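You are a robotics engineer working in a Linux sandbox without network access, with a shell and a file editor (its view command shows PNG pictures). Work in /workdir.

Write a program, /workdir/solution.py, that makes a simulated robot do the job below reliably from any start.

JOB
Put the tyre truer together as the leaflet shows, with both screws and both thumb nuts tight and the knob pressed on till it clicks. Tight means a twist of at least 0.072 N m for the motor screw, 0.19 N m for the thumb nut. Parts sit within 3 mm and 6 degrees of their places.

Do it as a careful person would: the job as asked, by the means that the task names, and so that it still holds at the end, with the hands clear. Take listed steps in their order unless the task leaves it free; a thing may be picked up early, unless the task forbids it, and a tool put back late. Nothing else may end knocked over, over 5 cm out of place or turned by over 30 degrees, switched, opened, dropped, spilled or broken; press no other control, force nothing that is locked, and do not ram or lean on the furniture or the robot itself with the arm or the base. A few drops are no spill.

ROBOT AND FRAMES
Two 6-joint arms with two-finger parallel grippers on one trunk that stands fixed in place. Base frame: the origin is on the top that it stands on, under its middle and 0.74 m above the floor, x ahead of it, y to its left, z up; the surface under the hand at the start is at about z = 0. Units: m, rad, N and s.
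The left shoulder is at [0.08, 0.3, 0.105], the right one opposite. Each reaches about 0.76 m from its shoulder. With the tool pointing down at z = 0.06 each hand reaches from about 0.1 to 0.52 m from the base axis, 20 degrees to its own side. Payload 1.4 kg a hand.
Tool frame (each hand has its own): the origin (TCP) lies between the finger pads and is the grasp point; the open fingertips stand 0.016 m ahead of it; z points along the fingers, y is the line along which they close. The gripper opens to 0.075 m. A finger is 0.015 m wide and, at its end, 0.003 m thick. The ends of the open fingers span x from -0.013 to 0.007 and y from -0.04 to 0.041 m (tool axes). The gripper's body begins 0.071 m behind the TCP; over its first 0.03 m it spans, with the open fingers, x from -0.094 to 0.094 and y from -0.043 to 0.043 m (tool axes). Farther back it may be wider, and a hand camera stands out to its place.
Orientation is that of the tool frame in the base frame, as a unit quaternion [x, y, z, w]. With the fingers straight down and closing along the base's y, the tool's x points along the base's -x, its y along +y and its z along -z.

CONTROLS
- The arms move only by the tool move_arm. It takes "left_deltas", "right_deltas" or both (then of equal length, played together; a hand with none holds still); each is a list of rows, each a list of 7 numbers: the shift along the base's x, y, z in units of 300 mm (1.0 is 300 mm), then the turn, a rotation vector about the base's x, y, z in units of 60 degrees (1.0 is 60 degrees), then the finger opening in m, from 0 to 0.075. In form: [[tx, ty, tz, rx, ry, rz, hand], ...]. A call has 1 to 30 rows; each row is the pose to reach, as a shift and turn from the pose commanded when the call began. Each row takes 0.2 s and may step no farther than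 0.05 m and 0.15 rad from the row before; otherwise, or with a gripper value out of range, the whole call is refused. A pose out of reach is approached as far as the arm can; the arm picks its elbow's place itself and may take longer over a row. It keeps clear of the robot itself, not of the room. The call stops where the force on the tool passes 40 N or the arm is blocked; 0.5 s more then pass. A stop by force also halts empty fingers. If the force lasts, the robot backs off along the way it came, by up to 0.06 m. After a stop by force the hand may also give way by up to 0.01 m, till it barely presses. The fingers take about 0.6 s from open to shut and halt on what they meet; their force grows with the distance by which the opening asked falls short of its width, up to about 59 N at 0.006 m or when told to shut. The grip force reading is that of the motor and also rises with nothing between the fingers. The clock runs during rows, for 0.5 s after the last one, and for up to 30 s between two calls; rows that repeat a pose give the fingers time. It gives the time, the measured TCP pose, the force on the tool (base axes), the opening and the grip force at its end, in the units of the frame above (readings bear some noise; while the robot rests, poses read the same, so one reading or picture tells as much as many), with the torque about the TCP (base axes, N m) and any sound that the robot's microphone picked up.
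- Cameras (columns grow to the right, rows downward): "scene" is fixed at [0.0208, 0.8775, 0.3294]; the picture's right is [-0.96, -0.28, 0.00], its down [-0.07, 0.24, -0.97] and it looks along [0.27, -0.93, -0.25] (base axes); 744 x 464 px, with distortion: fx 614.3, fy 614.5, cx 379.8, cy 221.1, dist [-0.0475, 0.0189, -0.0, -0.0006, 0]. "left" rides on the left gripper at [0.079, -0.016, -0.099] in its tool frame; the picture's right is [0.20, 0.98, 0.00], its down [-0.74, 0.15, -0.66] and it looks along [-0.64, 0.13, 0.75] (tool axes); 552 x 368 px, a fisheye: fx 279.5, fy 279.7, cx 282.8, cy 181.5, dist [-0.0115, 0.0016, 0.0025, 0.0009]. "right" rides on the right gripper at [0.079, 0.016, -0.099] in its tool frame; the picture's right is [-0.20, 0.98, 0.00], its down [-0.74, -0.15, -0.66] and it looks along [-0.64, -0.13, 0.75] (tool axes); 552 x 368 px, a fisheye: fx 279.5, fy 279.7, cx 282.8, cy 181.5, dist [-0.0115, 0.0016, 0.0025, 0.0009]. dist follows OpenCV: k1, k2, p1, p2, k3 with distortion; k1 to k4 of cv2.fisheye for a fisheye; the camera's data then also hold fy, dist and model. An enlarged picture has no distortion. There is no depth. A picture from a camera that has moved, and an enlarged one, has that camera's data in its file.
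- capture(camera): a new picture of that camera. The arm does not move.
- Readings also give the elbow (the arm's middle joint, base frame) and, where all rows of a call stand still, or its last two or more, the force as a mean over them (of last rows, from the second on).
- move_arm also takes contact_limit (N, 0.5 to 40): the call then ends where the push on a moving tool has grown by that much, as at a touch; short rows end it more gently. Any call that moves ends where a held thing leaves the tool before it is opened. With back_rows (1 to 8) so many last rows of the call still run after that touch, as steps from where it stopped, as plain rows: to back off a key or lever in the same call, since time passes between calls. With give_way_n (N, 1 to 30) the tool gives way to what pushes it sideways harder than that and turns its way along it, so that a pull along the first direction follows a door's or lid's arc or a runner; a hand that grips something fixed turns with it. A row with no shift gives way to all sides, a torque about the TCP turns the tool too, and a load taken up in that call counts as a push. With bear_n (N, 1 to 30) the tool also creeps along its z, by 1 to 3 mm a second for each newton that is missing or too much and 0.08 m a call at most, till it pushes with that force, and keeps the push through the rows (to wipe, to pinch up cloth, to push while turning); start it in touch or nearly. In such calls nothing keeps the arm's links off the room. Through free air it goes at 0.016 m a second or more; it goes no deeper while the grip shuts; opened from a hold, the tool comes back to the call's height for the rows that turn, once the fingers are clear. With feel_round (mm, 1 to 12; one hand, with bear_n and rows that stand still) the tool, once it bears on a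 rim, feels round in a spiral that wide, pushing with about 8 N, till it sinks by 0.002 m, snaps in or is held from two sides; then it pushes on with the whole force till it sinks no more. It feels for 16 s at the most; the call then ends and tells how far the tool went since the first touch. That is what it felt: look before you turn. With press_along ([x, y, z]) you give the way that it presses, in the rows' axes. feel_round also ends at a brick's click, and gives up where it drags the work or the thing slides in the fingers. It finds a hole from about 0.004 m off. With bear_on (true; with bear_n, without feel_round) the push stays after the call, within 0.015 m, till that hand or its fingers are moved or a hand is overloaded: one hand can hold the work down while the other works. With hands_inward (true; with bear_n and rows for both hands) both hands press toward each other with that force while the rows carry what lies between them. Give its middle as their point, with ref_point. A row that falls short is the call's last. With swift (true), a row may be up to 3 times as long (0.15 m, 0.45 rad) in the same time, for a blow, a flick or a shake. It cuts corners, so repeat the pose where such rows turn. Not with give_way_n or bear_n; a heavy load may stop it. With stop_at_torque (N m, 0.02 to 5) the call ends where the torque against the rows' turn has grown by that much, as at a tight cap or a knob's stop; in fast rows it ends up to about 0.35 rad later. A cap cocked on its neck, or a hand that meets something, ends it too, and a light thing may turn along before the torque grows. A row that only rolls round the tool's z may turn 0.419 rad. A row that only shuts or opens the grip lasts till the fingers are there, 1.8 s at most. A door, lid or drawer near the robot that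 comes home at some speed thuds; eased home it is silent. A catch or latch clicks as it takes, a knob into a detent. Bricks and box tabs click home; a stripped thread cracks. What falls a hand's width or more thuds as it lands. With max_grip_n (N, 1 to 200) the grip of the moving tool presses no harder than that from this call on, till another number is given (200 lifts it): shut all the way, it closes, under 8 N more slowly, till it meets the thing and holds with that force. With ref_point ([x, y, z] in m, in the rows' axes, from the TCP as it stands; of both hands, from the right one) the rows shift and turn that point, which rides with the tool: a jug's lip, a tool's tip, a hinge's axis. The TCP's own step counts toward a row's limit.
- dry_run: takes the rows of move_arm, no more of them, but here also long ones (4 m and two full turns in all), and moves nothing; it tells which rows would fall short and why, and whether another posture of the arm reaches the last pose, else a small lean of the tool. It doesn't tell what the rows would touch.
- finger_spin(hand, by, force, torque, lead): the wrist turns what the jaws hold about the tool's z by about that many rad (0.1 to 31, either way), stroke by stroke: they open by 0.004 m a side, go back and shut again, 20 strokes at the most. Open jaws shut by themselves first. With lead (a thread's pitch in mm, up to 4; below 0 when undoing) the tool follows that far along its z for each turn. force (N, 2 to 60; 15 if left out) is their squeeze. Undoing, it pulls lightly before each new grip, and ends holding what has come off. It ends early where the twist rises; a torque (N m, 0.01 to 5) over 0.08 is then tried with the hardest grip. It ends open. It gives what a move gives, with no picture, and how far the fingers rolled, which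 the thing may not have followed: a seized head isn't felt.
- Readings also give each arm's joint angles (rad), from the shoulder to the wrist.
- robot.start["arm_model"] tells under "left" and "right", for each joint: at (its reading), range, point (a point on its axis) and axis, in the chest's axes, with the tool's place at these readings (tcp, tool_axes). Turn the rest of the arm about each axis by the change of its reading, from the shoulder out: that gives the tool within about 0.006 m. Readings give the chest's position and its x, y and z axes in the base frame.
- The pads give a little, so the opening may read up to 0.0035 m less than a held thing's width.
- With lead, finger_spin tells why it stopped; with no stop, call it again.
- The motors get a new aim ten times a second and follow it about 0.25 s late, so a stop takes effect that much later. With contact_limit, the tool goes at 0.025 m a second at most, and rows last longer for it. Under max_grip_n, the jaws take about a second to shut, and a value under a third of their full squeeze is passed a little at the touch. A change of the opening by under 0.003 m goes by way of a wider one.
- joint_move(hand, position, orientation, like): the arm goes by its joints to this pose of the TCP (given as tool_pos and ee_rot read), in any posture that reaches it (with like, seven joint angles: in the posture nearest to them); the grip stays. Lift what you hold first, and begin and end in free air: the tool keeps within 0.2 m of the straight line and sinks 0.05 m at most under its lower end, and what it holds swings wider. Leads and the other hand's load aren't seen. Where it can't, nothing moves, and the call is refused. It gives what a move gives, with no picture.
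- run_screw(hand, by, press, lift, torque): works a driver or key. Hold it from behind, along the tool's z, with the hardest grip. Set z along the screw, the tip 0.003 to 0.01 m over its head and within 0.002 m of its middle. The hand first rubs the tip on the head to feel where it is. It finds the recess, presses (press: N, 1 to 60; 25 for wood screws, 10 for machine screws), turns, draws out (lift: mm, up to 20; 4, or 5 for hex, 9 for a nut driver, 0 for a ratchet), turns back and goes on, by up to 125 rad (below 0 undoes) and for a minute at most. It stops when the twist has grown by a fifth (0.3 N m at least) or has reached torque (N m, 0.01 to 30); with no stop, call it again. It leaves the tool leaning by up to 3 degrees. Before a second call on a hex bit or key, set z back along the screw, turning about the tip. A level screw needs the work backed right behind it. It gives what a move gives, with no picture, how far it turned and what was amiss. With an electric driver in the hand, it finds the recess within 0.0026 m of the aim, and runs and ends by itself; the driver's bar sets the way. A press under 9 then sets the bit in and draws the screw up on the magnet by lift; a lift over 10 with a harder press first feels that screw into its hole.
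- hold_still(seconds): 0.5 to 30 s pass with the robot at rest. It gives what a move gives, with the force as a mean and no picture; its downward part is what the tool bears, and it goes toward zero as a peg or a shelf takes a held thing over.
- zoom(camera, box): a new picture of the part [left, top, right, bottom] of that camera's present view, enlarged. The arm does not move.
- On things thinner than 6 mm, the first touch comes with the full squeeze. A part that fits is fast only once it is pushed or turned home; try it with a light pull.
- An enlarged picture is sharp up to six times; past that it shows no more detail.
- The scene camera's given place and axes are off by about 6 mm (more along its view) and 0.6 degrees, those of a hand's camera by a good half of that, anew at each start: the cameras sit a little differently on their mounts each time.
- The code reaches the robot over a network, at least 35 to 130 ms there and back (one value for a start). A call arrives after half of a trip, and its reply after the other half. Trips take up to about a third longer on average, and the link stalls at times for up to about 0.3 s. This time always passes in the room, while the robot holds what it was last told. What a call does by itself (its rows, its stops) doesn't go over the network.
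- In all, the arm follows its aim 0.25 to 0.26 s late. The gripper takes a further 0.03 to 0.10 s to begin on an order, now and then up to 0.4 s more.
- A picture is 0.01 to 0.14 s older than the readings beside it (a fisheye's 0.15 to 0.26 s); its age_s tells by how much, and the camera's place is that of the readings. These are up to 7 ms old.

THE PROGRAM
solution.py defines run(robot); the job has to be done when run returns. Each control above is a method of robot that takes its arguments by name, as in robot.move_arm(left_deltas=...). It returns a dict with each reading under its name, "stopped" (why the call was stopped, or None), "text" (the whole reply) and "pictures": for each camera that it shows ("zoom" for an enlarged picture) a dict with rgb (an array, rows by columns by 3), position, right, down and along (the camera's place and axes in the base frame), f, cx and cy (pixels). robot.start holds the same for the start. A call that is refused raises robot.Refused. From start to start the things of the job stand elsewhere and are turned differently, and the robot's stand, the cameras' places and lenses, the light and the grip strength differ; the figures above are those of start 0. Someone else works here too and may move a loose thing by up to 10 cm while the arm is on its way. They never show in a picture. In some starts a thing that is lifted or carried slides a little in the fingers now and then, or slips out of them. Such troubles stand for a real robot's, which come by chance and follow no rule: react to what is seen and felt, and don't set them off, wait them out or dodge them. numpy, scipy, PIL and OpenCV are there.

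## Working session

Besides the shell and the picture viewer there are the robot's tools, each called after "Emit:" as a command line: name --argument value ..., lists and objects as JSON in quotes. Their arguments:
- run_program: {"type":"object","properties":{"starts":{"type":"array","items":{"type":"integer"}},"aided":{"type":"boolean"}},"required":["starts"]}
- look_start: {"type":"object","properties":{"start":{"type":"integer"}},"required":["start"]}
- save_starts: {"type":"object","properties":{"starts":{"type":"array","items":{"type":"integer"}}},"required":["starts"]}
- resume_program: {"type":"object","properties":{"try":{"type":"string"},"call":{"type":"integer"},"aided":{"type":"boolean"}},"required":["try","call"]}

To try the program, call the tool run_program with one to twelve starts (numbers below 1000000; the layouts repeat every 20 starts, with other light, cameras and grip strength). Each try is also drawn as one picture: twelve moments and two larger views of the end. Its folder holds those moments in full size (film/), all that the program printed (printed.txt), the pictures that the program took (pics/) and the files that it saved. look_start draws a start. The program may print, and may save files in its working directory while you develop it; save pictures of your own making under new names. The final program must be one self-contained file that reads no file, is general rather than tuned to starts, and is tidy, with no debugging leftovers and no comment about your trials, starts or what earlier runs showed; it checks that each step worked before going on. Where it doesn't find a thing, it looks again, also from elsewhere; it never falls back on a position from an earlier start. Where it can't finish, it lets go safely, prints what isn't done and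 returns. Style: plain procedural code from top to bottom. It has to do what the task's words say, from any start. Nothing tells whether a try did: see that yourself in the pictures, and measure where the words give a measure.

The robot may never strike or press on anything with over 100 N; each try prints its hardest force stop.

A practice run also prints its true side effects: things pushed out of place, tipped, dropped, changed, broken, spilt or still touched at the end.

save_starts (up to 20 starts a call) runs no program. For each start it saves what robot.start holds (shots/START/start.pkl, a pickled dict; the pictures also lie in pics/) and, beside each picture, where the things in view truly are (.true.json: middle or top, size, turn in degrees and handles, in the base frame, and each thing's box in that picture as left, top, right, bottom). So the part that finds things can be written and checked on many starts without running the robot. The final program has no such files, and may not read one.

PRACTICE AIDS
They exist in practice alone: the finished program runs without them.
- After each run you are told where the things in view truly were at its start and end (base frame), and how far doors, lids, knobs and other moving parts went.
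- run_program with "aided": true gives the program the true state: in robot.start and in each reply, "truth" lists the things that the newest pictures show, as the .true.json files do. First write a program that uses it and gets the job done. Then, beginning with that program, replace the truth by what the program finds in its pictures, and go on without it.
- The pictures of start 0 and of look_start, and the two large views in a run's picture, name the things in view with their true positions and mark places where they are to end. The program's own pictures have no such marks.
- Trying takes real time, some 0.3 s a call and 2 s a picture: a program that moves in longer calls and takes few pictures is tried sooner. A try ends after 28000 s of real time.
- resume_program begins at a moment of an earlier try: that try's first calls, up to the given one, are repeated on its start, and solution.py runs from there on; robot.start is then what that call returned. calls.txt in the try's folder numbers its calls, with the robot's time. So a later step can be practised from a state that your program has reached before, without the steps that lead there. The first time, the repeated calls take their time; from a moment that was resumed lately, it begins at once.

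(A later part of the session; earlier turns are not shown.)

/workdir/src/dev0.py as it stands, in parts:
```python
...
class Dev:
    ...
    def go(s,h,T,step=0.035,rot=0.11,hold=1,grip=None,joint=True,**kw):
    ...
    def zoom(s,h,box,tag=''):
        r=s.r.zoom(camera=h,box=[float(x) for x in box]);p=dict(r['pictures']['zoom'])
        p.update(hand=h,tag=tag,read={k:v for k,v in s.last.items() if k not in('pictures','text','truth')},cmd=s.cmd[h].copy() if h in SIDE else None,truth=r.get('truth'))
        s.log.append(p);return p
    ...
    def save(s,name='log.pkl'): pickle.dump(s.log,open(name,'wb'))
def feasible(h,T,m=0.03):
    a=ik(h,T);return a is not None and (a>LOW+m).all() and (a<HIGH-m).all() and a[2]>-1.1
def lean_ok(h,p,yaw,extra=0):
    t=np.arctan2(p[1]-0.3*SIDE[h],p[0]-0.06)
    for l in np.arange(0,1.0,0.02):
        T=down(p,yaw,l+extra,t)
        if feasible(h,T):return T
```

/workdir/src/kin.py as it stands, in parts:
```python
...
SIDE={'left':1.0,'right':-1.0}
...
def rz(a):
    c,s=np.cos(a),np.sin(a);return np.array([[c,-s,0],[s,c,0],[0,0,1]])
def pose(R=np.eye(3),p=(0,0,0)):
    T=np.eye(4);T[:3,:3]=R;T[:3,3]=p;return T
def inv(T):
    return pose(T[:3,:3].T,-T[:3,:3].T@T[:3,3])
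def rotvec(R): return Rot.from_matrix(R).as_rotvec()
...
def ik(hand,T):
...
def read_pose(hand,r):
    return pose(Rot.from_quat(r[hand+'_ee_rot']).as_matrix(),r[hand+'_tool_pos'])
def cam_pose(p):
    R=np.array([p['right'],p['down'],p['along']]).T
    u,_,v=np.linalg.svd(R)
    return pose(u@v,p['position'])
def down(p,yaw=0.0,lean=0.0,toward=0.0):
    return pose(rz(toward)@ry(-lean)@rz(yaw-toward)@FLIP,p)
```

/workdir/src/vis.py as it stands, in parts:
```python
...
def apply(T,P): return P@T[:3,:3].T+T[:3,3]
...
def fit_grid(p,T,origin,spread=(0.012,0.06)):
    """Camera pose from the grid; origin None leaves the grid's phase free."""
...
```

```bash
cd /workdir; cat > solution.py <<'E'
import sys;sys.path.insert(0,'/workdir/src')
from dev0 import *
from vis import *
def run(robot):
    d=Dev(robot);out=open('log.txt','w')
    for h in SIDE:
        p=d.cmd[h][:3,3]+[0,0,0.05]
        d.go(h,lean_ok(h,p,0))
        d.go(h,lean_ok(h,[0.25,0.42*SIDE[h],0.17],0))
    jobs={'left':[('motor',[0.402,0.222,0.025],0.05,0.11),('bed',[0.378,0.075,0.03],0.1,0.115),('knob',[0.244,0.151,0.014],0.02,0.07),('nut',[0.262,0.071,0.013],0.02,0.07),('screw',[0.268,0.004,0.014],0.012,0.07)],
          'right':[('spindle',[0.383,-0.226,0.021],0.06,0.09),('clamp',[0.285,-0.253,0.016],0.045,0.08),('block',[0.506,-0.254,0.025],0.065,0.09),('bed',[0.378,0.075,0.03],0.1,0.115)]}
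    o=np.array([0.37,0.075])
    for h in SIDE:
        for name,c,half,z in jobs[h]:
            c=np.array(c);t=np.arctan2(c[1]-0.3*SIDE[h],c[0]-0.06)
            views=[(0,0.06,0),(0,-0.05,0),(0,-0.12,0.5),(1.6,-0.06,0),(-1.6,-0.06,0),(0.8,0,0),(-0.8,0,0)]
            for k,(yaw,off,lean) in enumerate(views):
                if name=='motor' and yaw<-0.5: zz=0.135
                else: zz=z
                p=c+rz(t+yaw)@[off,0,0];p[2]=zz
                T=None
                for l in np.arange(lean,0.9,0.02):
                    if feasible(h,down(p,t+yaw,l,t)):T=down(p,t+yaw,l,t);break
                if T is None or p[0]>0.5:continue
                if k==0:
                    up=d.cmd[h][:3,3].copy();up[2]=0.15;d.go(h,lean_ok(h,up,np.arctan2(-d.cmd[h][1,0],-d.cmd[h][0,0])),hold=0)
                    up=p.copy();up[2]=0.15;U=lean_ok(h,up,t)
                    if U is not None:d.go(h,U,hold=0)
                d.go(h,T,hold=8)
                w=d.zoom(h,[80,0,480,200],'wide');f=fit_grid(w,cam_pose(w),o)
                if f is None:continue
                C=f['T'];w['T']=C
                subs=[(c,half)] if name!='bed' else [(c,half),(c+[0.045,0.06,0],0.03),(c+[0.04,-0.04,-0.01],0.04),(c+[0,0.02,0.02],0.04),(c+[0,-0.025,0.02],0.04)]
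                for j,(cc,hh) in enumerate(subs):
                    q=apply(inv(C),cc);u=q[:2]/q[2];ww=hh/q[2]
                    pts=np.array([u+[-ww,0],u+[ww,0],u+[0,ww],u+[0,-ww]]);r=np.linalg.norm(pts,axis=1,keepdims=True)
                    px=pts/r*np.arctan(r)*279.5+[282.8,181.5]
                    b=np.clip([*px.min(0),*px.max(0)],0,[552,368,552,368])
                    if b[2]-b[0]<10 or b[3]-b[1]<10:continue
                    zm=d.zoom(h,b,f'{name}{j}');zm['T']=C
                    print(len(d.log)-1,h,name,k,j,f['n'],round(f['rms']*1e3,2),zm['f'],(zm['position']-w['position'])*1000,file=out)
        up=d.cmd[h][:3,3].copy();up[2]=0.15;d.go(h,lean_ok(h,up,np.arctan2(-d.cmd[h][1,0],-d.cmd[h][0,0])),hold=0)
        d.go(h,lean_ok(h,[0.25,0.42*SIDE[h],0.17],0))
    d.save();out.close()
E
```

```text
(no output)
```

Emit:
run_program --starts '[11]' --aided true

```text
start 11: the program ran to its end; ended at 310 s after 262 calls; force stops 0; side effects: none; picture: runs/006_start11/film.png
truly, at the start (base frame, m): truer motor middle [0.402, 0.222, 0.027], turned -4.0 degrees; wheel spindle middle [0.383, -0.226, 0.021], turned -46.0 degrees; spindle clamp middle [0.285, -0.253, 0.016], turned -63.0 degrees; abrasive block middle [0.506, -0.254, 0.025], turned -76.0 degrees; motor screw middle [0.386, 0.269, 0.014], turned -155.0 degrees; motor screw middle [0.268, 0.004, 0.014], turned 133.0 degrees; thumb nut middle [0.395, -0.334, 0.013], turned 95.0 degrees; thumb nut middle [0.262, 0.071, 0.013], turned 165.0 degrees; speed knob middle [0.244, 0.151, 0.014], turned 46.0 degrees; stubby screwdriver middle [0.389, 0.371, 0.054], turned 76.0 degrees; truer bed middle [0.378, 0.075, 0.043], turned -90.0 degrees; truer work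 board middle [0.37, 0.075, 0.02], turned -90.0 degrees; truer leaflet middle [0.647, 0.06, 0.133], turned -89.0 degrees
truly, at the end (base frame, m): truer motor middle [0.402, 0.222, 0.027], turned -4.0 degrees; wheel spindle middle [0.383, -0.226, 0.021], turned -46.0 degrees; spindle clamp middle [0.285, -0.253, 0.016], turned -63.0 degrees; abrasive block middle [0.506, -0.254, 0.025], turned -76.0 degrees; motor screw middle [0.386, 0.269, 0.014], turned -155.0 degrees; motor screw middle [0.268, 0.004, 0.014], turned 133.0 degrees; thumb nut middle [0.395, -0.334, 0.013], turned 95.0 degrees; thumb nut middle [0.262, 0.071, 0.013], turned 165.0 degrees; speed knob middle [0.244, 0.151, 0.014], turned 46.0 degrees; truer work board middle [0.37, 0.075, 0.02], turned -90.0 degrees; truer bed middle [0.379, 0.076, 0.043], turned -91.0 degrees; stubby screwdriver middle [0.389, 0.371, 0.054], turned 76.0 degrees; truer leaflet middle [0.647, 0.06, 0.133], turned -89.0 degrees
```

```bash
cd /workdir; cp runs/006_start11/log.pkl data/close11.pkl; cat > src/mont.py <<'E'
import cv2,numpy as np
def montage(ims,cols,size=None,path='/workdir/tmp/a.png',labels=None):
    out=[]
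    for i,im in enumerate(ims):
        im=np.ascontiguousarray(im[:,:,::-1])
        if size: im=cv2.resize(im,(size,size) if np.isscalar(size) else size,interpolation=cv2.INTER_AREA)
        if labels is not None: cv2.putText(im,str(labels[i]),(3,16),0,0.55,(0,255,255),1,cv2.LINE_AA)
        out.append(im)
    while len(out)%cols: out.append(out[0]*0)
    cv2.imwrite(path,np.vstack([np.hstack(out[i:i+cols]) for i in range(0,len(out),cols)]))
E
cat > tmp/t.py <<'E'
import sys;sys.path.insert(0,'src')
from vis import *
from mont import *
import pickle
L=pickle.load(open('data/close11.pkl','rb'))
from collections import defaultdict
D=defaultdict(list)
for i,p in enumerate(L):
    if p['tag']!='wide':D[p['tag']].append(i)
print(dict(D))
print([(i,[t['centre']+[t['yaw']] for t in p['truth'] if t['name']=='truer bed']) for i,p in enumerate(L) if p['tag']=='bed0'])
I=D['motor0'][:6]
montage([L[i]['rgb'] for i in I],3,labels=I)
E
python3 tmp/t.py; head -5 runs/006_start11/log.txt
```

```text
{'motor0': [1, 3, 5, 7, 9, 11, 13], 'bed0': [15, 21, 27, 33, 39, 45, 51, 131, 137, 143, 149, 155, 161, 167], 'bed1': [16, 22, 28, 34, 40, 46, 52, 132, 138, 144, 150, 156, 162, 168], 'bed2': [17, 23, 29, 35, 41, 47, 53, 133, 139, 145, 151, 157, 163, 169], 'bed3': [18, 24, 30, 36, 42, 48, 54, 134, 140, 146, 152, 158, 164, 170], 'bed4': [19, 25, 31, 37, 43, 49, 55, 135, 141, 147, 153, 159, 165, 171], 'knob0': [57, 59, 61, 63, 65, 67, 69], 'nut0': [71, 73, 75, 77, 79, 81, 83], 'screw0': [85, 87, 89, 91, 93, 95, 97], 'spindle0': [99, 101, 103, 105, 107, 109, 111], 'clamp0': [113, 115, 117, 119, 121, 123, 125], 'block0': [127, 129]}
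[(15, [[0.378, 0.075, 0.043, -90.0]]), (21, [[0.378, 0.075, 0.043, -90.0]]), (27, [[0.378, 0.075, 0.043, -90.0]]), (33, [[0.378, 0.075, 0.043, -90.0]]), (39, [[0.378, 0.075, 0.043, -90.0]]), (45, [[0.378, 0.075, 0.043, -90.0]]), (51, [[0.378, 0.075, 0.043, -90.0]]), (131, [[0.379, 0.076, 0.043, -91.0]]), (137, [[0.379, 0.076, 0.043, -91.0]]), (143, [[0.379, 0.076, 0.043, -91.0]]), (149, [[0.379, 0.076, 0.043, -91.0]]), (155, [[0.379, 0.076, 0.043, -91.0]]), (161, [[0.379, 0.076, 0.043, -91.0]]), (167, [[0.379, 0.076, 0.043, -91.0]])]
1 left motor 0 0 [335, 323] 0.15 787.8 [0. 0. 0.]
3 left motor 1 0 [469, 457] 0.19 1168.9 [-0.1  0.   0. ]
5 left motor 2 0 [352, 337] 0.18 1411.3 [0. 0. 0.]
7 left motor 3 0 [363, 317] 0.16 1186.4 [0. 0. 0.]
9 left motor 4 0 [495, 392] 0.12 1317.1 [0. 0. 0.]
```

View /workdir/tmp/a.png

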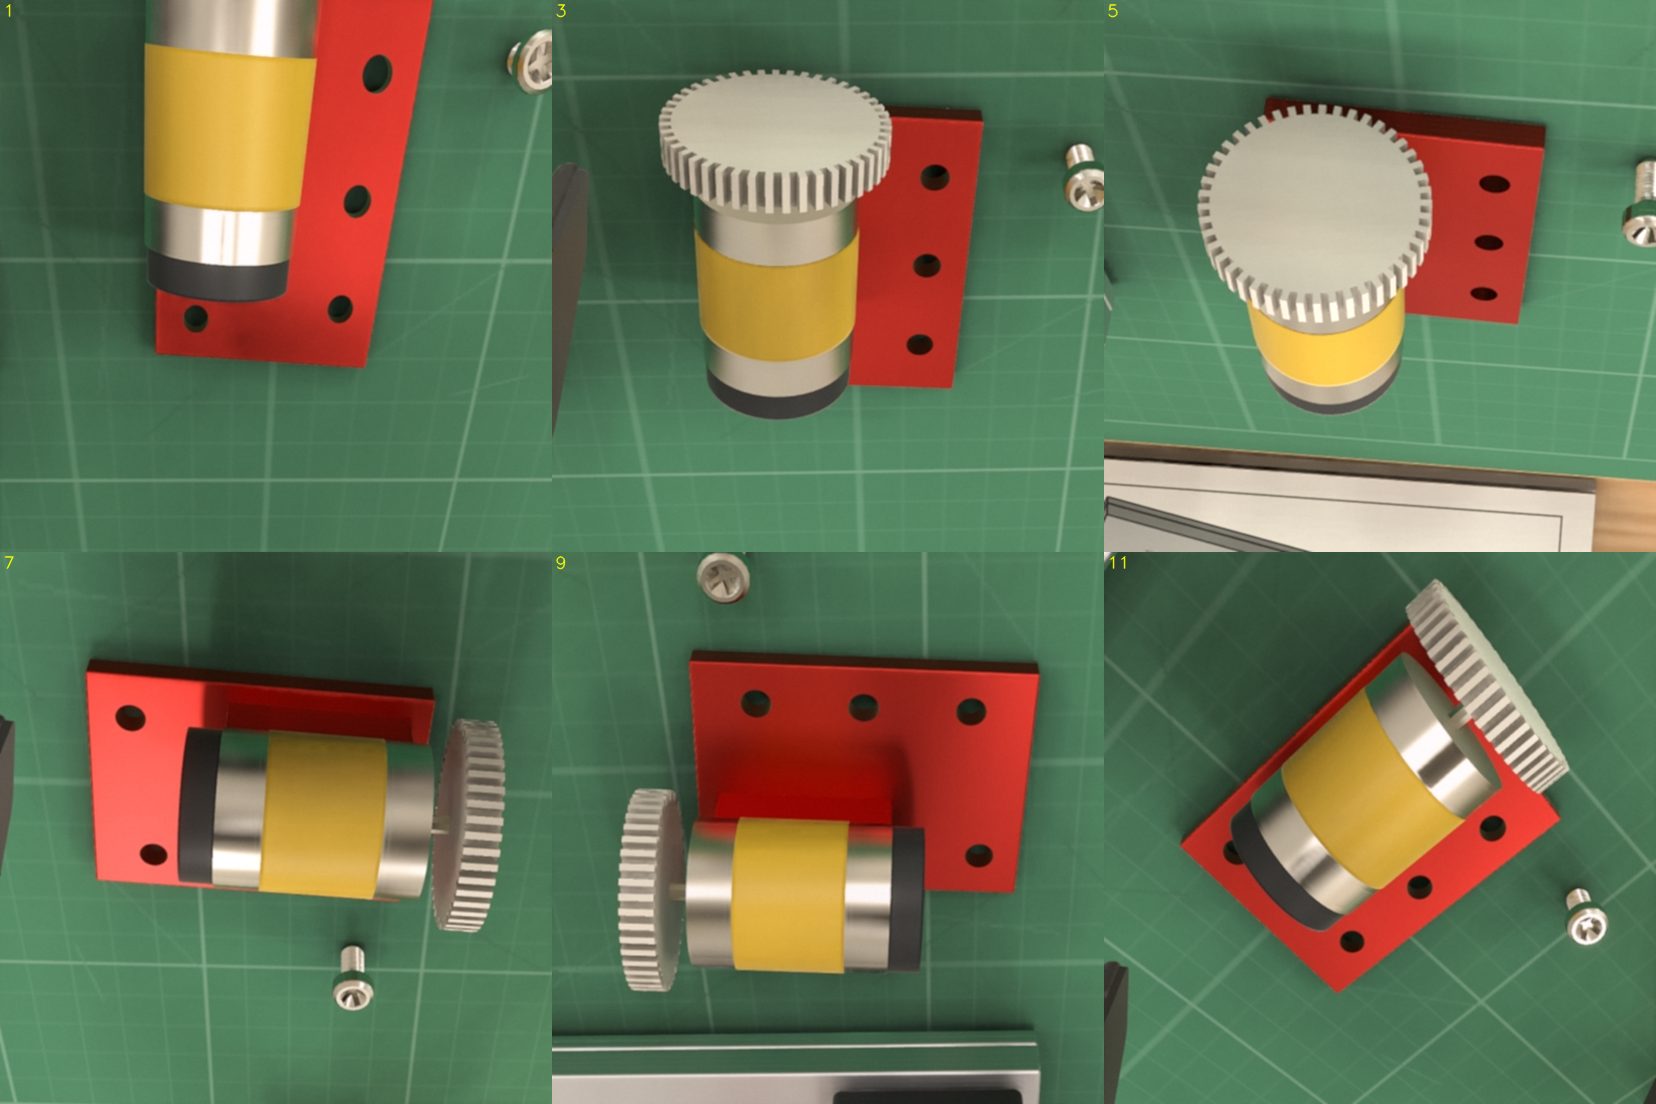

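```bash
cd /workdir; cat > tmp/t.py <<'E'
import sys;sys.path.insert(0,'src')
from vis import *
from mont import *
import pickle
L=pickle.load(open('data/close11.pkl','rb'))
I=[21,34,35,36,37,42]
montage([L[i]['rgb'] for i in I],3,labels=I)
I=[59,61,73,75,87,89,91,57]
montage([L[i]['rgb'] for i in I],4,size=400,labels=I,path='tmp/b.png')
E
python3 tmp/t.py
```

```text
(no output)
```

View /workdir/tmp/a.png

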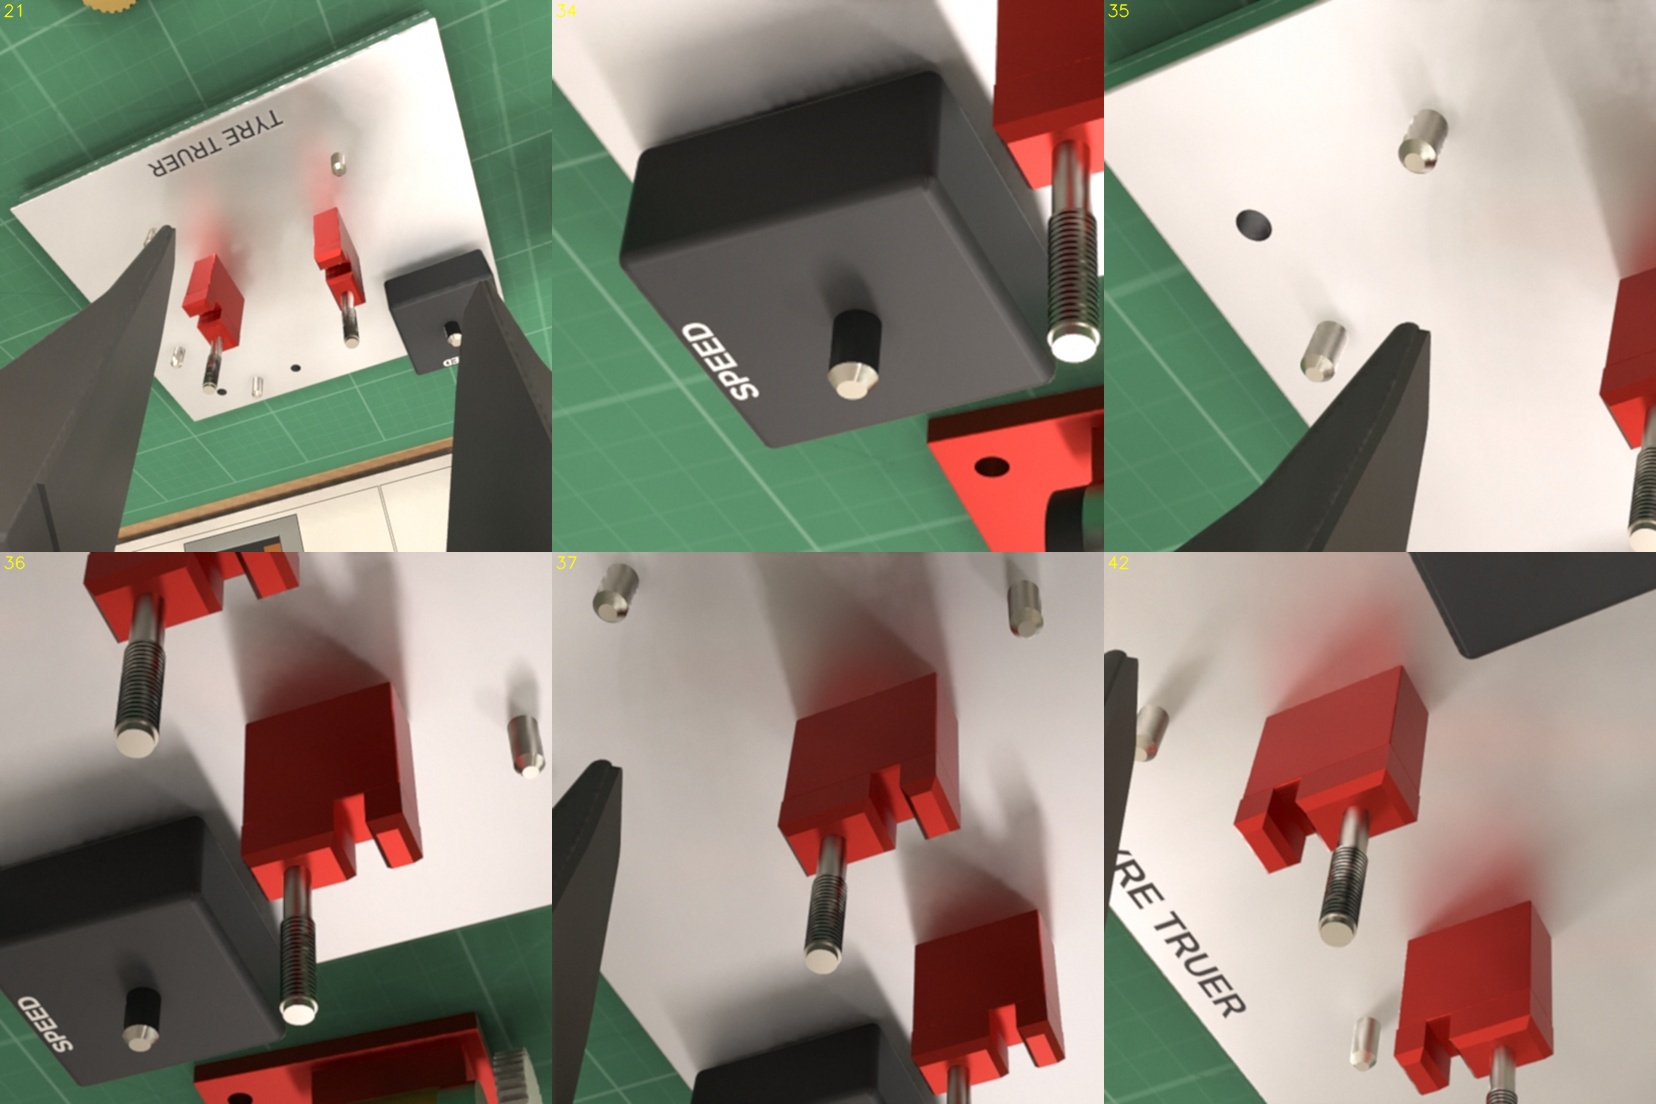

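View /workdir/tmp/b.png

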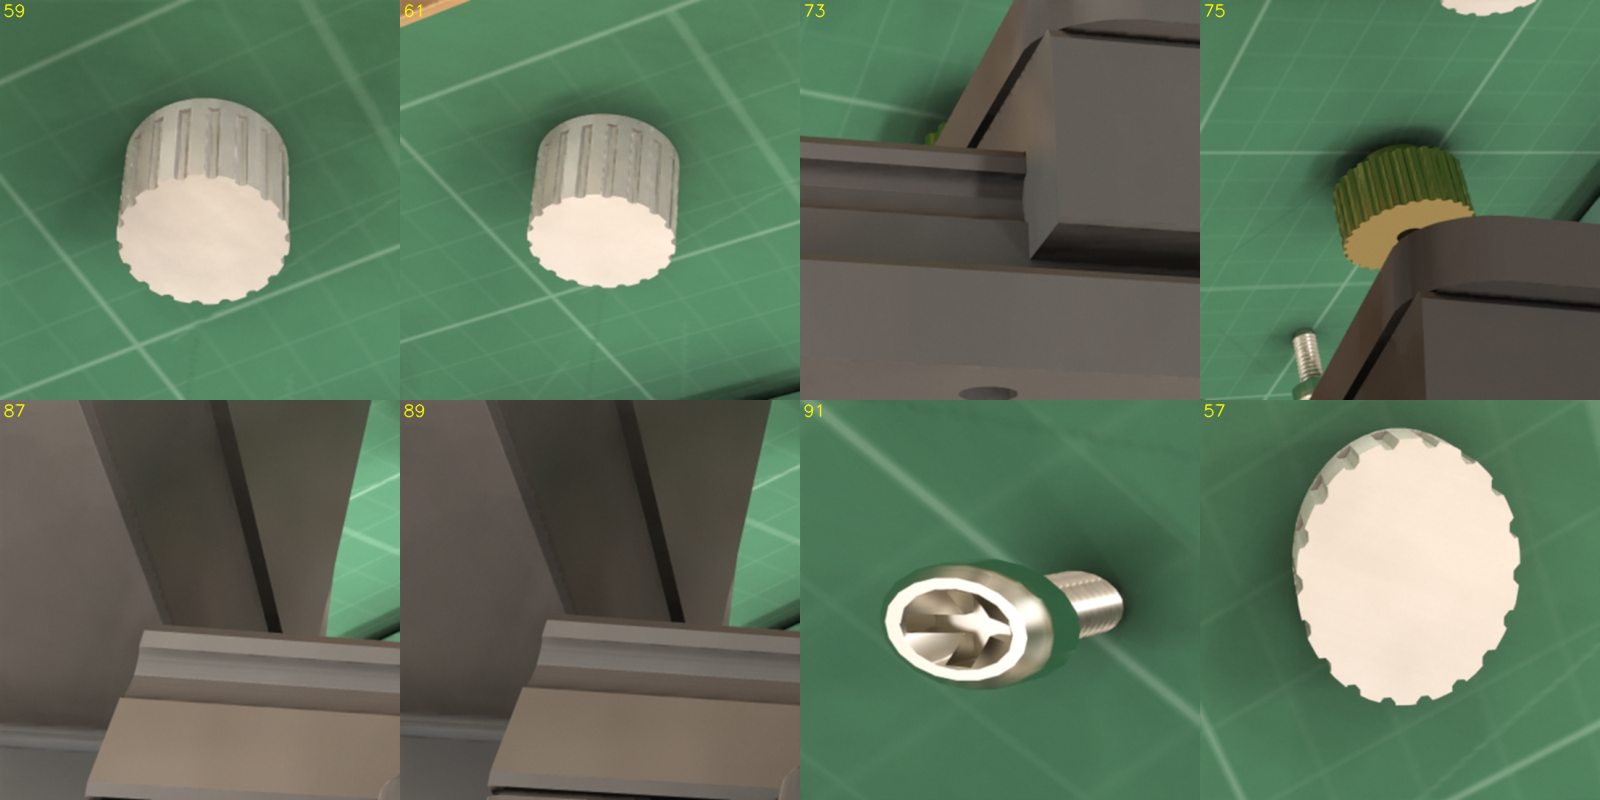

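```bash
cd /workdir; cat > tmp/t.py <<'E'
import sys;sys.path.insert(0,'src')
from vis import *
from mont import *
import pickle
L=pickle.load(open('data/close11.pkl','rb'))
for i,p in enumerate(L):
    if p['tag']=='wide' and 54<i<100:
        h=p['hand'];R=read_pose(h,p['read']);print(i,p['cmd'][:3,3],((p['cmd']-R)[:3,3]*1000).round(1),np.degrees(rotvec(p['cmd'][:3,:3]@R[:3,:3].T)).round(1),[k for k in p['read'] if len(k)>22 and 'allow' not in k],p['read'][h+'_force'])
I=[101,105,115,119,127,129]
montage([L[i]['rgb'] for i in I],3,labels=I)
E
python3 tmp/t.py
```

```text
56 [0.2906 0.1132 0.07  ] [-0.7  1.8 -1.6] [0.4 0.4 0.2] [] [0.5, -0.2, 0.1]
58 [0.2051 0.1825 0.07  ] [-0.2 -0.4  0. ] [-0.1 -0.2 -0.1] [] [2.0, -2.4, 1.1]
60 [0.1507 0.2265 0.07  ] [-30.1  24.  -13. ] [-11.4 -14.   -0.1] ['left hand out of reach, approached as far as the arm can'] [0.9, -2.7, 0.9]
62 [0.2076 0.1033 0.07  ] [-29.2  21.9 -11.9] [ 14.2 -11.    0.2] [] [-0.5, 2.1, -0.4]
64 [0.2831 0.1965 0.07  ] [-30.1  24.4 -11.6] [-13.4  11.3  -0.1] [] [1.0, -1.5, -0.3]
66 [0.244 0.151 0.07 ] [-30.5  23.3 -11.7] [  1.8 -17.9   0.3] [] [1.3, -2.1, 0.4]
68 [0.244 0.151 0.07 ] [-30.3  23.7 -11.6] [-17.9  -2.   -0.3] [] [1.5, -1.6, 1.3]
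70 [0.3017 0.026  0.07  ] [ 24.1 -96.5  27.8] [-18.   -9.5  35.4] [] [-0.5, 0.0, -0.2]
72 [0.2289 0.1085 0.07  ] [ 23.4 -97.5  29.4] [-18.3 -10.1  35.4] [] [1.7, -1.0, 0.1]
74 [0.1826 0.161  0.07  ] [ 12.9 -85.1  20.4] [-33.5  -4.4  30.2] ['left hand out of reach, approached as far as the arm can'] [0.7, -2.6, 0.7]
76 [0.2182 0.03   0.07  ] [  50.9 -213.8   20.1] [-11.3  -0.7 122.9] ['left hand out of reach, approached as far as the arm can'] [-0.5, 0.8, -0.6]
78 [0.3081 0.1094 0.07  ] [ 140.3 -135.4   18.7] [  0.3   9.4 -56.9] [] [1.0, -2.6, -0.2]
80 [0.262 0.071 0.07 ] [  96.3 -175.6   19.1] [-8.8  3.4 77. ] ['left hand out of reach, approached as far as the arm can'] [-1.1, -0.1, 0.1]
82 [0.262 0.071 0.07 ] [  96.1 -175.3   18.6] [ -3.2   8.3 -13.5] ['left hand out of reach, approached as far as the arm can'] [0.9, -1.0, 0.4]
84 [ 0.3025 -0.0451  0.07  ] [  96.9 -175.6   17.5] [ -7.3   4.1 -13.1] [] [1.2, 0.4, 1.2]
86 [0.2393 0.0449 0.07  ] [  89.3 -163.1   17.8] [ -7.8   3.9 -13.2] ['left hand out of reach, approached as far as the arm can'] [1.2, -4.3, 1.8]
88 [0.199  0.1022 0.07  ] [  50.1 -107.2   18.4] [-29.2 -15.4 -14.9] ['left hand out of reach, approached as far as the arm can'] [-0.5, -1.6, 0.7]
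90 [ 0.2199 -0.0319  0.07  ] [  49.3 -109.7   16.7] [ 10.5 -32.5 -10.3] [] [0.0, 0.3, 0.4]
92 [0.3181 0.037  0.07  ] [  49.1 -108.4   18.3] [ -9.2  33.2 -11. ] [] [1.1, -2.1, 0.2]
94 [0.268 0.004 0.07 ] [  49.7 -108.9   18.8] [-16.3 -30.5 -10.3] [] [1.4, -0.8, -0.8]
96 [0.268 0.004 0.07 ] [  55.8 -115.6   18.9] [-36.8  -5.1 -82.4] ['left hand out of reach, approached as far as the arm can'] [0.0, 0.1, -1.2]
98 [ 0.4415 -0.2126  0.09  ] [ 0.4  1.  -3.1] [-0.2  0.6 -0.1] [] [1.7, 0.2, 0.2]
```

View /workdir/tmp/a.png

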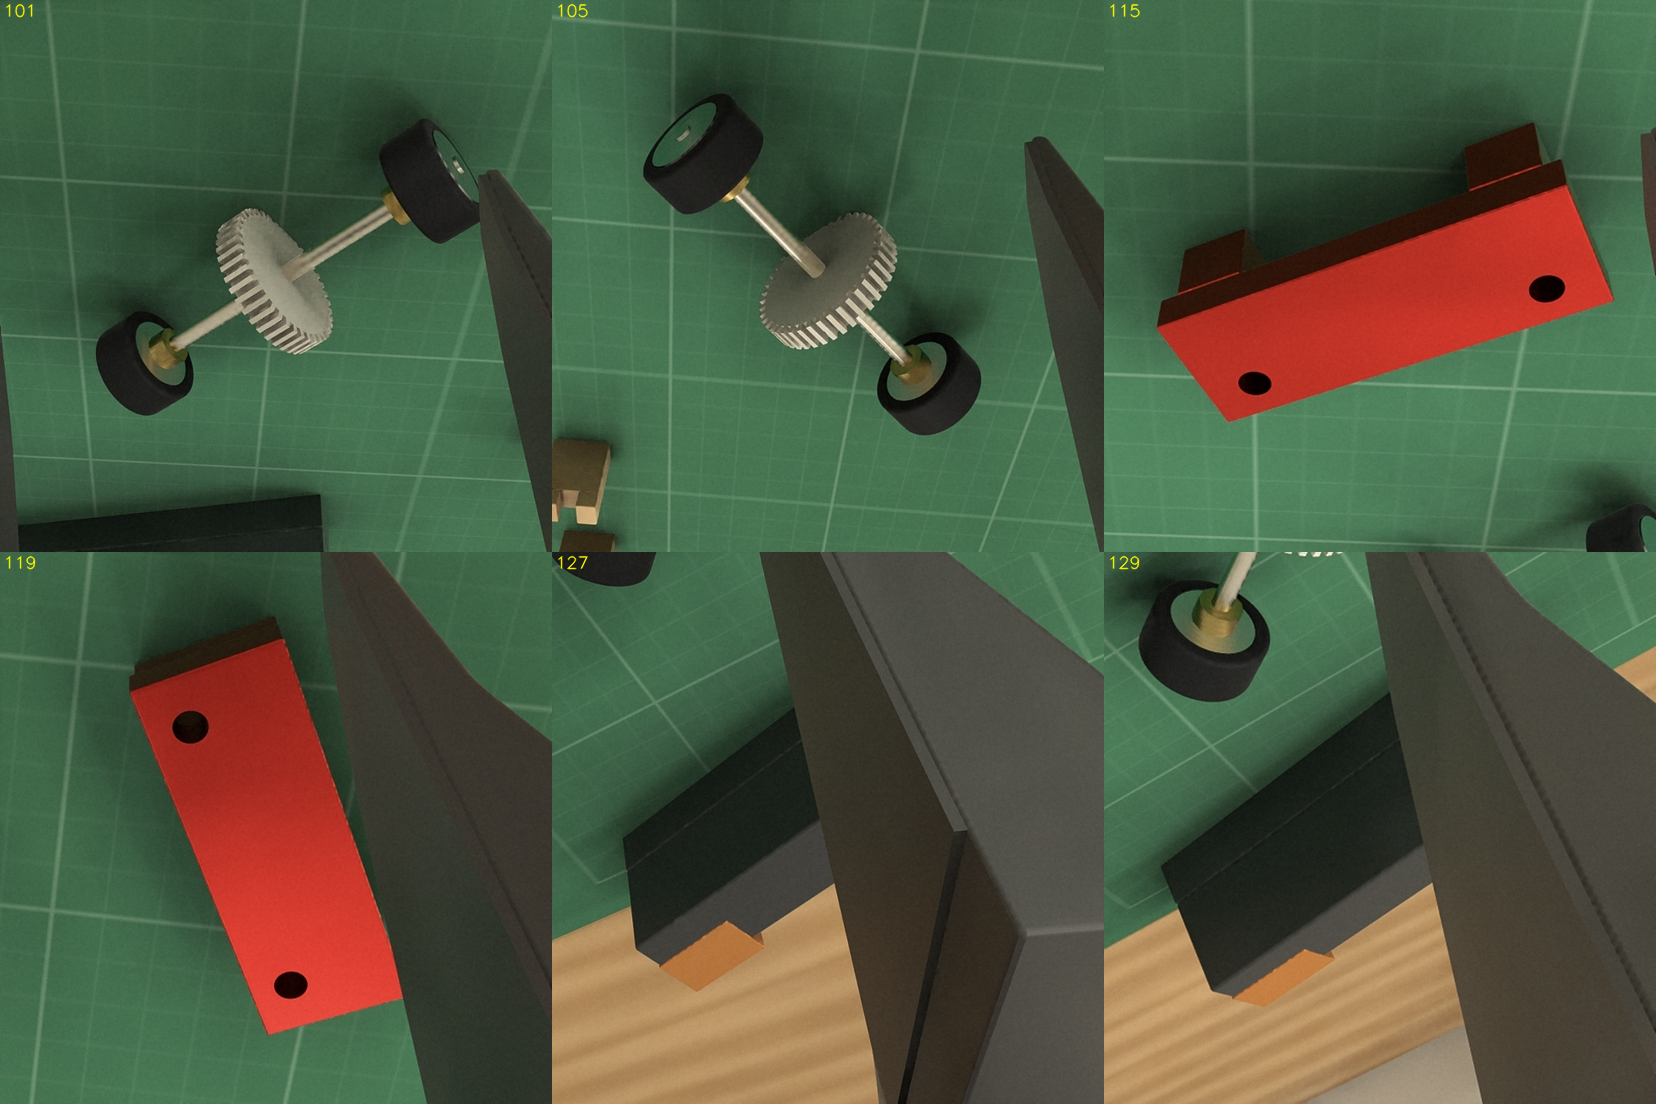

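```bash
cd /workdir
cat > tmp/t.py <<'E'
import sys;sys.path.insert(0,'src')
from vis import *
import pickle
L=pickle.load(open('data/close11.pkl','rb'))
def ray(i,u,v):
    p=L[i];d=p['T'][:3,:3]@[(u%552-p['cx'])/p['f'],(v%552-p['cy'])/p['f'],1];return p['T'][:3,3],d/np.linalg.norm(d)
def tri(*obs):
    A=np.zeros((3,3));b=np.zeros(3)
    for o in obs:
        c,d=ray(*o);M=np.eye(3)-np.outer(d,d);A+=M;b+=M@c
    P=np.linalg.solve(A,b);return P,max(np.linalg.norm(np.cross(P-ray(*o)[0],ray(*o)[1])) for o in obs)
def onz(o,z):
    c,d=ray(*o);return c+d*(z-c[2])/d[2],0
def show(n,r,O):print(n,(apply(inv(O),r[0])*1000).round(1),round(r[1]*1000,2))
O=pose(rz(np.radians(-4)),[0.402,0.222,0.006])
print('motor')
show('h1',tri((9,755,703),(3,935,177),(11,1492,828)),O)
show('h2',tri((9,863,707),(3,927,265),(11,1419,887)),O)
show('h3',tri((9,971,711),(3,919,344),(11,1352,941),(7,153,854)),O)
show('h4',tri((9,979,856),(7,130,718),(1,195,318)),O)
show('c1',tri((9,691,662),(3,983,122),(11,1559,818)),O)
show('c2',tri((9,1039,675),(3,953,387),(11,1339,993),(7,97,880)),O)
show('c3',tri((9,1014,892),(7,87,672),(11,1182,843)),O)
show('gearc',tri((3,775,122),(5,1315,202)),O)
z=0.011
show('cradle',onz((9,718,793),z),O);show('cradle',onz((9,891,799),z),O);show('cradle',onz((7,228,703),z),O);show('cradle',onz((7,411,717),z),O)
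for n,o in dict(g0=(9,628,888),g1=(9,662,888),can0=(9,690,890),l0=(9,735,890),l1=(9,845,893),cap0=(9,890,895),cap1=(9,922,897)).items():show(n,onz(o,0.044),O)
print('bed');O=pose(np.eye(3),[0.378,0.075,0.006])
show('shaft',tri((21,455,341),(34,852,389),(36,140,1045)),O)
show('studL',tri((21,351,343),(34,1074,346),(36,299,1014),(42,1337,934)),O)
show('studR',tri((21,209,389),(36,136,742),(37,823,960),(35,1645,535)),O)
show('pinA',tri((21,178,362),(35,1417,161),(37,611,612)),O)
show('pinB',tri((21,257,396),(35,1319,373)),O)
show('pinL',tri((21,339,171),(36,530,771),(42,1146,754)),O)
show('pinR',tri((37,1027,628),(42,1362,1063)),O)
show('holeR',tri((21,222,392),(35,1253,225)),O)
z=tri((21,222,392),(35,1253,225))[0][2]
show('holeL',onz((21,295,368),z),O)
for o in [(21,11,209),(21,436,18),(21,195,421)]:show('corner',onz(o,z),O)
show('boxtop',tri((34,620,262),(21,415,376)),O);show('boxtop',tri((34,930,185),(21,388,305),(36,197,897)),O);show('boxtop',tri((34,1053,378),(36,285,1036)),O)
for o in [(36,245,724),(36,390,683),(37,797,720),(37,936,673),(42,1267,717),(42,1403,666),(42,1428,713)]:show('postfoot',onz(o,z),O)
show('posttop',tri((36,241,858),(37,911,1060)),O);show('posttop',tri((36,422,858),(37,1064,1058)),O)
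show('slot',tri((36,336,800),(37,989,1011)),O);show('slot',tri((36,363,792),(37,1013,1004)),O)
show('slottop',tri((36,372,831),(37,1020,1038)),O)
print('clamp');O=pose(rz(np.radians(-63)),[0.285,-0.253,0.006])
for o in [(115,1157,326),(115,1567,185),(115,1613,300),(115,1229,421),(115,1254,383),(115,1546,288)]:show('top',onz(o,0.025),O)
for o in [(115,1184,251),(115,1244,230),(115,1464,148),(115,1533,123)]:show('foot',onz(o,0.006),O)
E
python3 tmp/t.py
```

```text
motor
h1 [-15.   18.6   5.3] 0.23
h2 [ 5.  18.8  5.3] 0.27
h3 [25.  18.9  5.2] 0.37
h4 [ 29.2 -13.1   5.5] 0.43
c1 [-26.6  26.3   5. ] 0.45
c2 [36.6 27.1  5.3] 0.63
c3 [ 36.9 -21.8   5.1] 0.81
gearc [-35.3  -9.9  26. ] 0.01
cradle [-22.5  -1.5   5. ] 0
cradle [11.3 -1.2  5. ] 0
cradle [ 11.  -17.9   5. ] 0
cradle [-23.1 -18.5   5. ] 0
g0 [-34.7  -1.3  38. ] 0
g1 [-28.7  -1.   38. ] 0
can0 [-23.8  -1.2  38. ] 0
l0 [-15.8  -0.7  38. ] 0
l1 [ 3.5 -0.4 38. ] 0
cap0 [11.4 -0.4 38. ] 0
cap1 [17.1 -0.6 38. ] 0
bed
shaft [38.9 57.2 46.3] 0.4
studL [-0.8 26.2 74.2] 0.28
studR [ -0.7 -25.6  73.5] 0.48
pinA [ 20.8 -60.7  24.5] 0.24
pinB [ 52.  -37.3  26.9] 0.4
pinL [-35.4  38.1  26.9] 0.92
pinR [-35.7 -37.6  26.7] 0.13
holeR [ 52.6 -57.5  16. ] 0.24
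holeL [ 52.6 -17.8  16. ] 0
corner [-65.2 -80.7  16. ] 0
corner [-65.1  82.6  16. ] 0
corner [ 66.2 -80.9  16. ] 0
boxtop [60.6 36.2 36.4] 0.02
boxtop [20.3 37.4 35.7] 0.91
boxtop [ -55.2 -121.9  199. ] 0.0
postfoot [ 6.2 21.9 16. ] 0
postfoot [-18.5  22.2  16. ] 0
postfoot [  6.  -30.4  16. ] 0
postfoot [-18.5 -30.2  16. ] 0
postfoot [-18.5  30.8  16. ] 0
postfoot [ 6.2 30.4 16. ] 0
postfoot [ 6.1 21.1 16. ] 0
posttop [ -55.2 -121.9  199. ] 0.0
posttop [ -55.2 -121.9  199. ] 0.0
slot [ -55.2 -121.9  199. ] 0.0
slot [ -55.2 -121.9  199. ] 0.0
slottop [ -55.2 -121.9  199. ] 0.0
clamp
top [ 34.3 -12.2  19. ] 0
top [-35.3 -11.9  19. ] 0
top [-35.1  12.7  19. ] 0
top [34.4 12.7 19. ] 0
top [26.  6. 19.] 0
top [-26.2   5.9  19. ] 0
foot [ 32.  -11.6   0. ] 0
foot [ 20.2 -11.4   0. ] 0
foot [-20.3 -11.6   0. ] 0
foot [-32.  -11.6   0. ] 0
```

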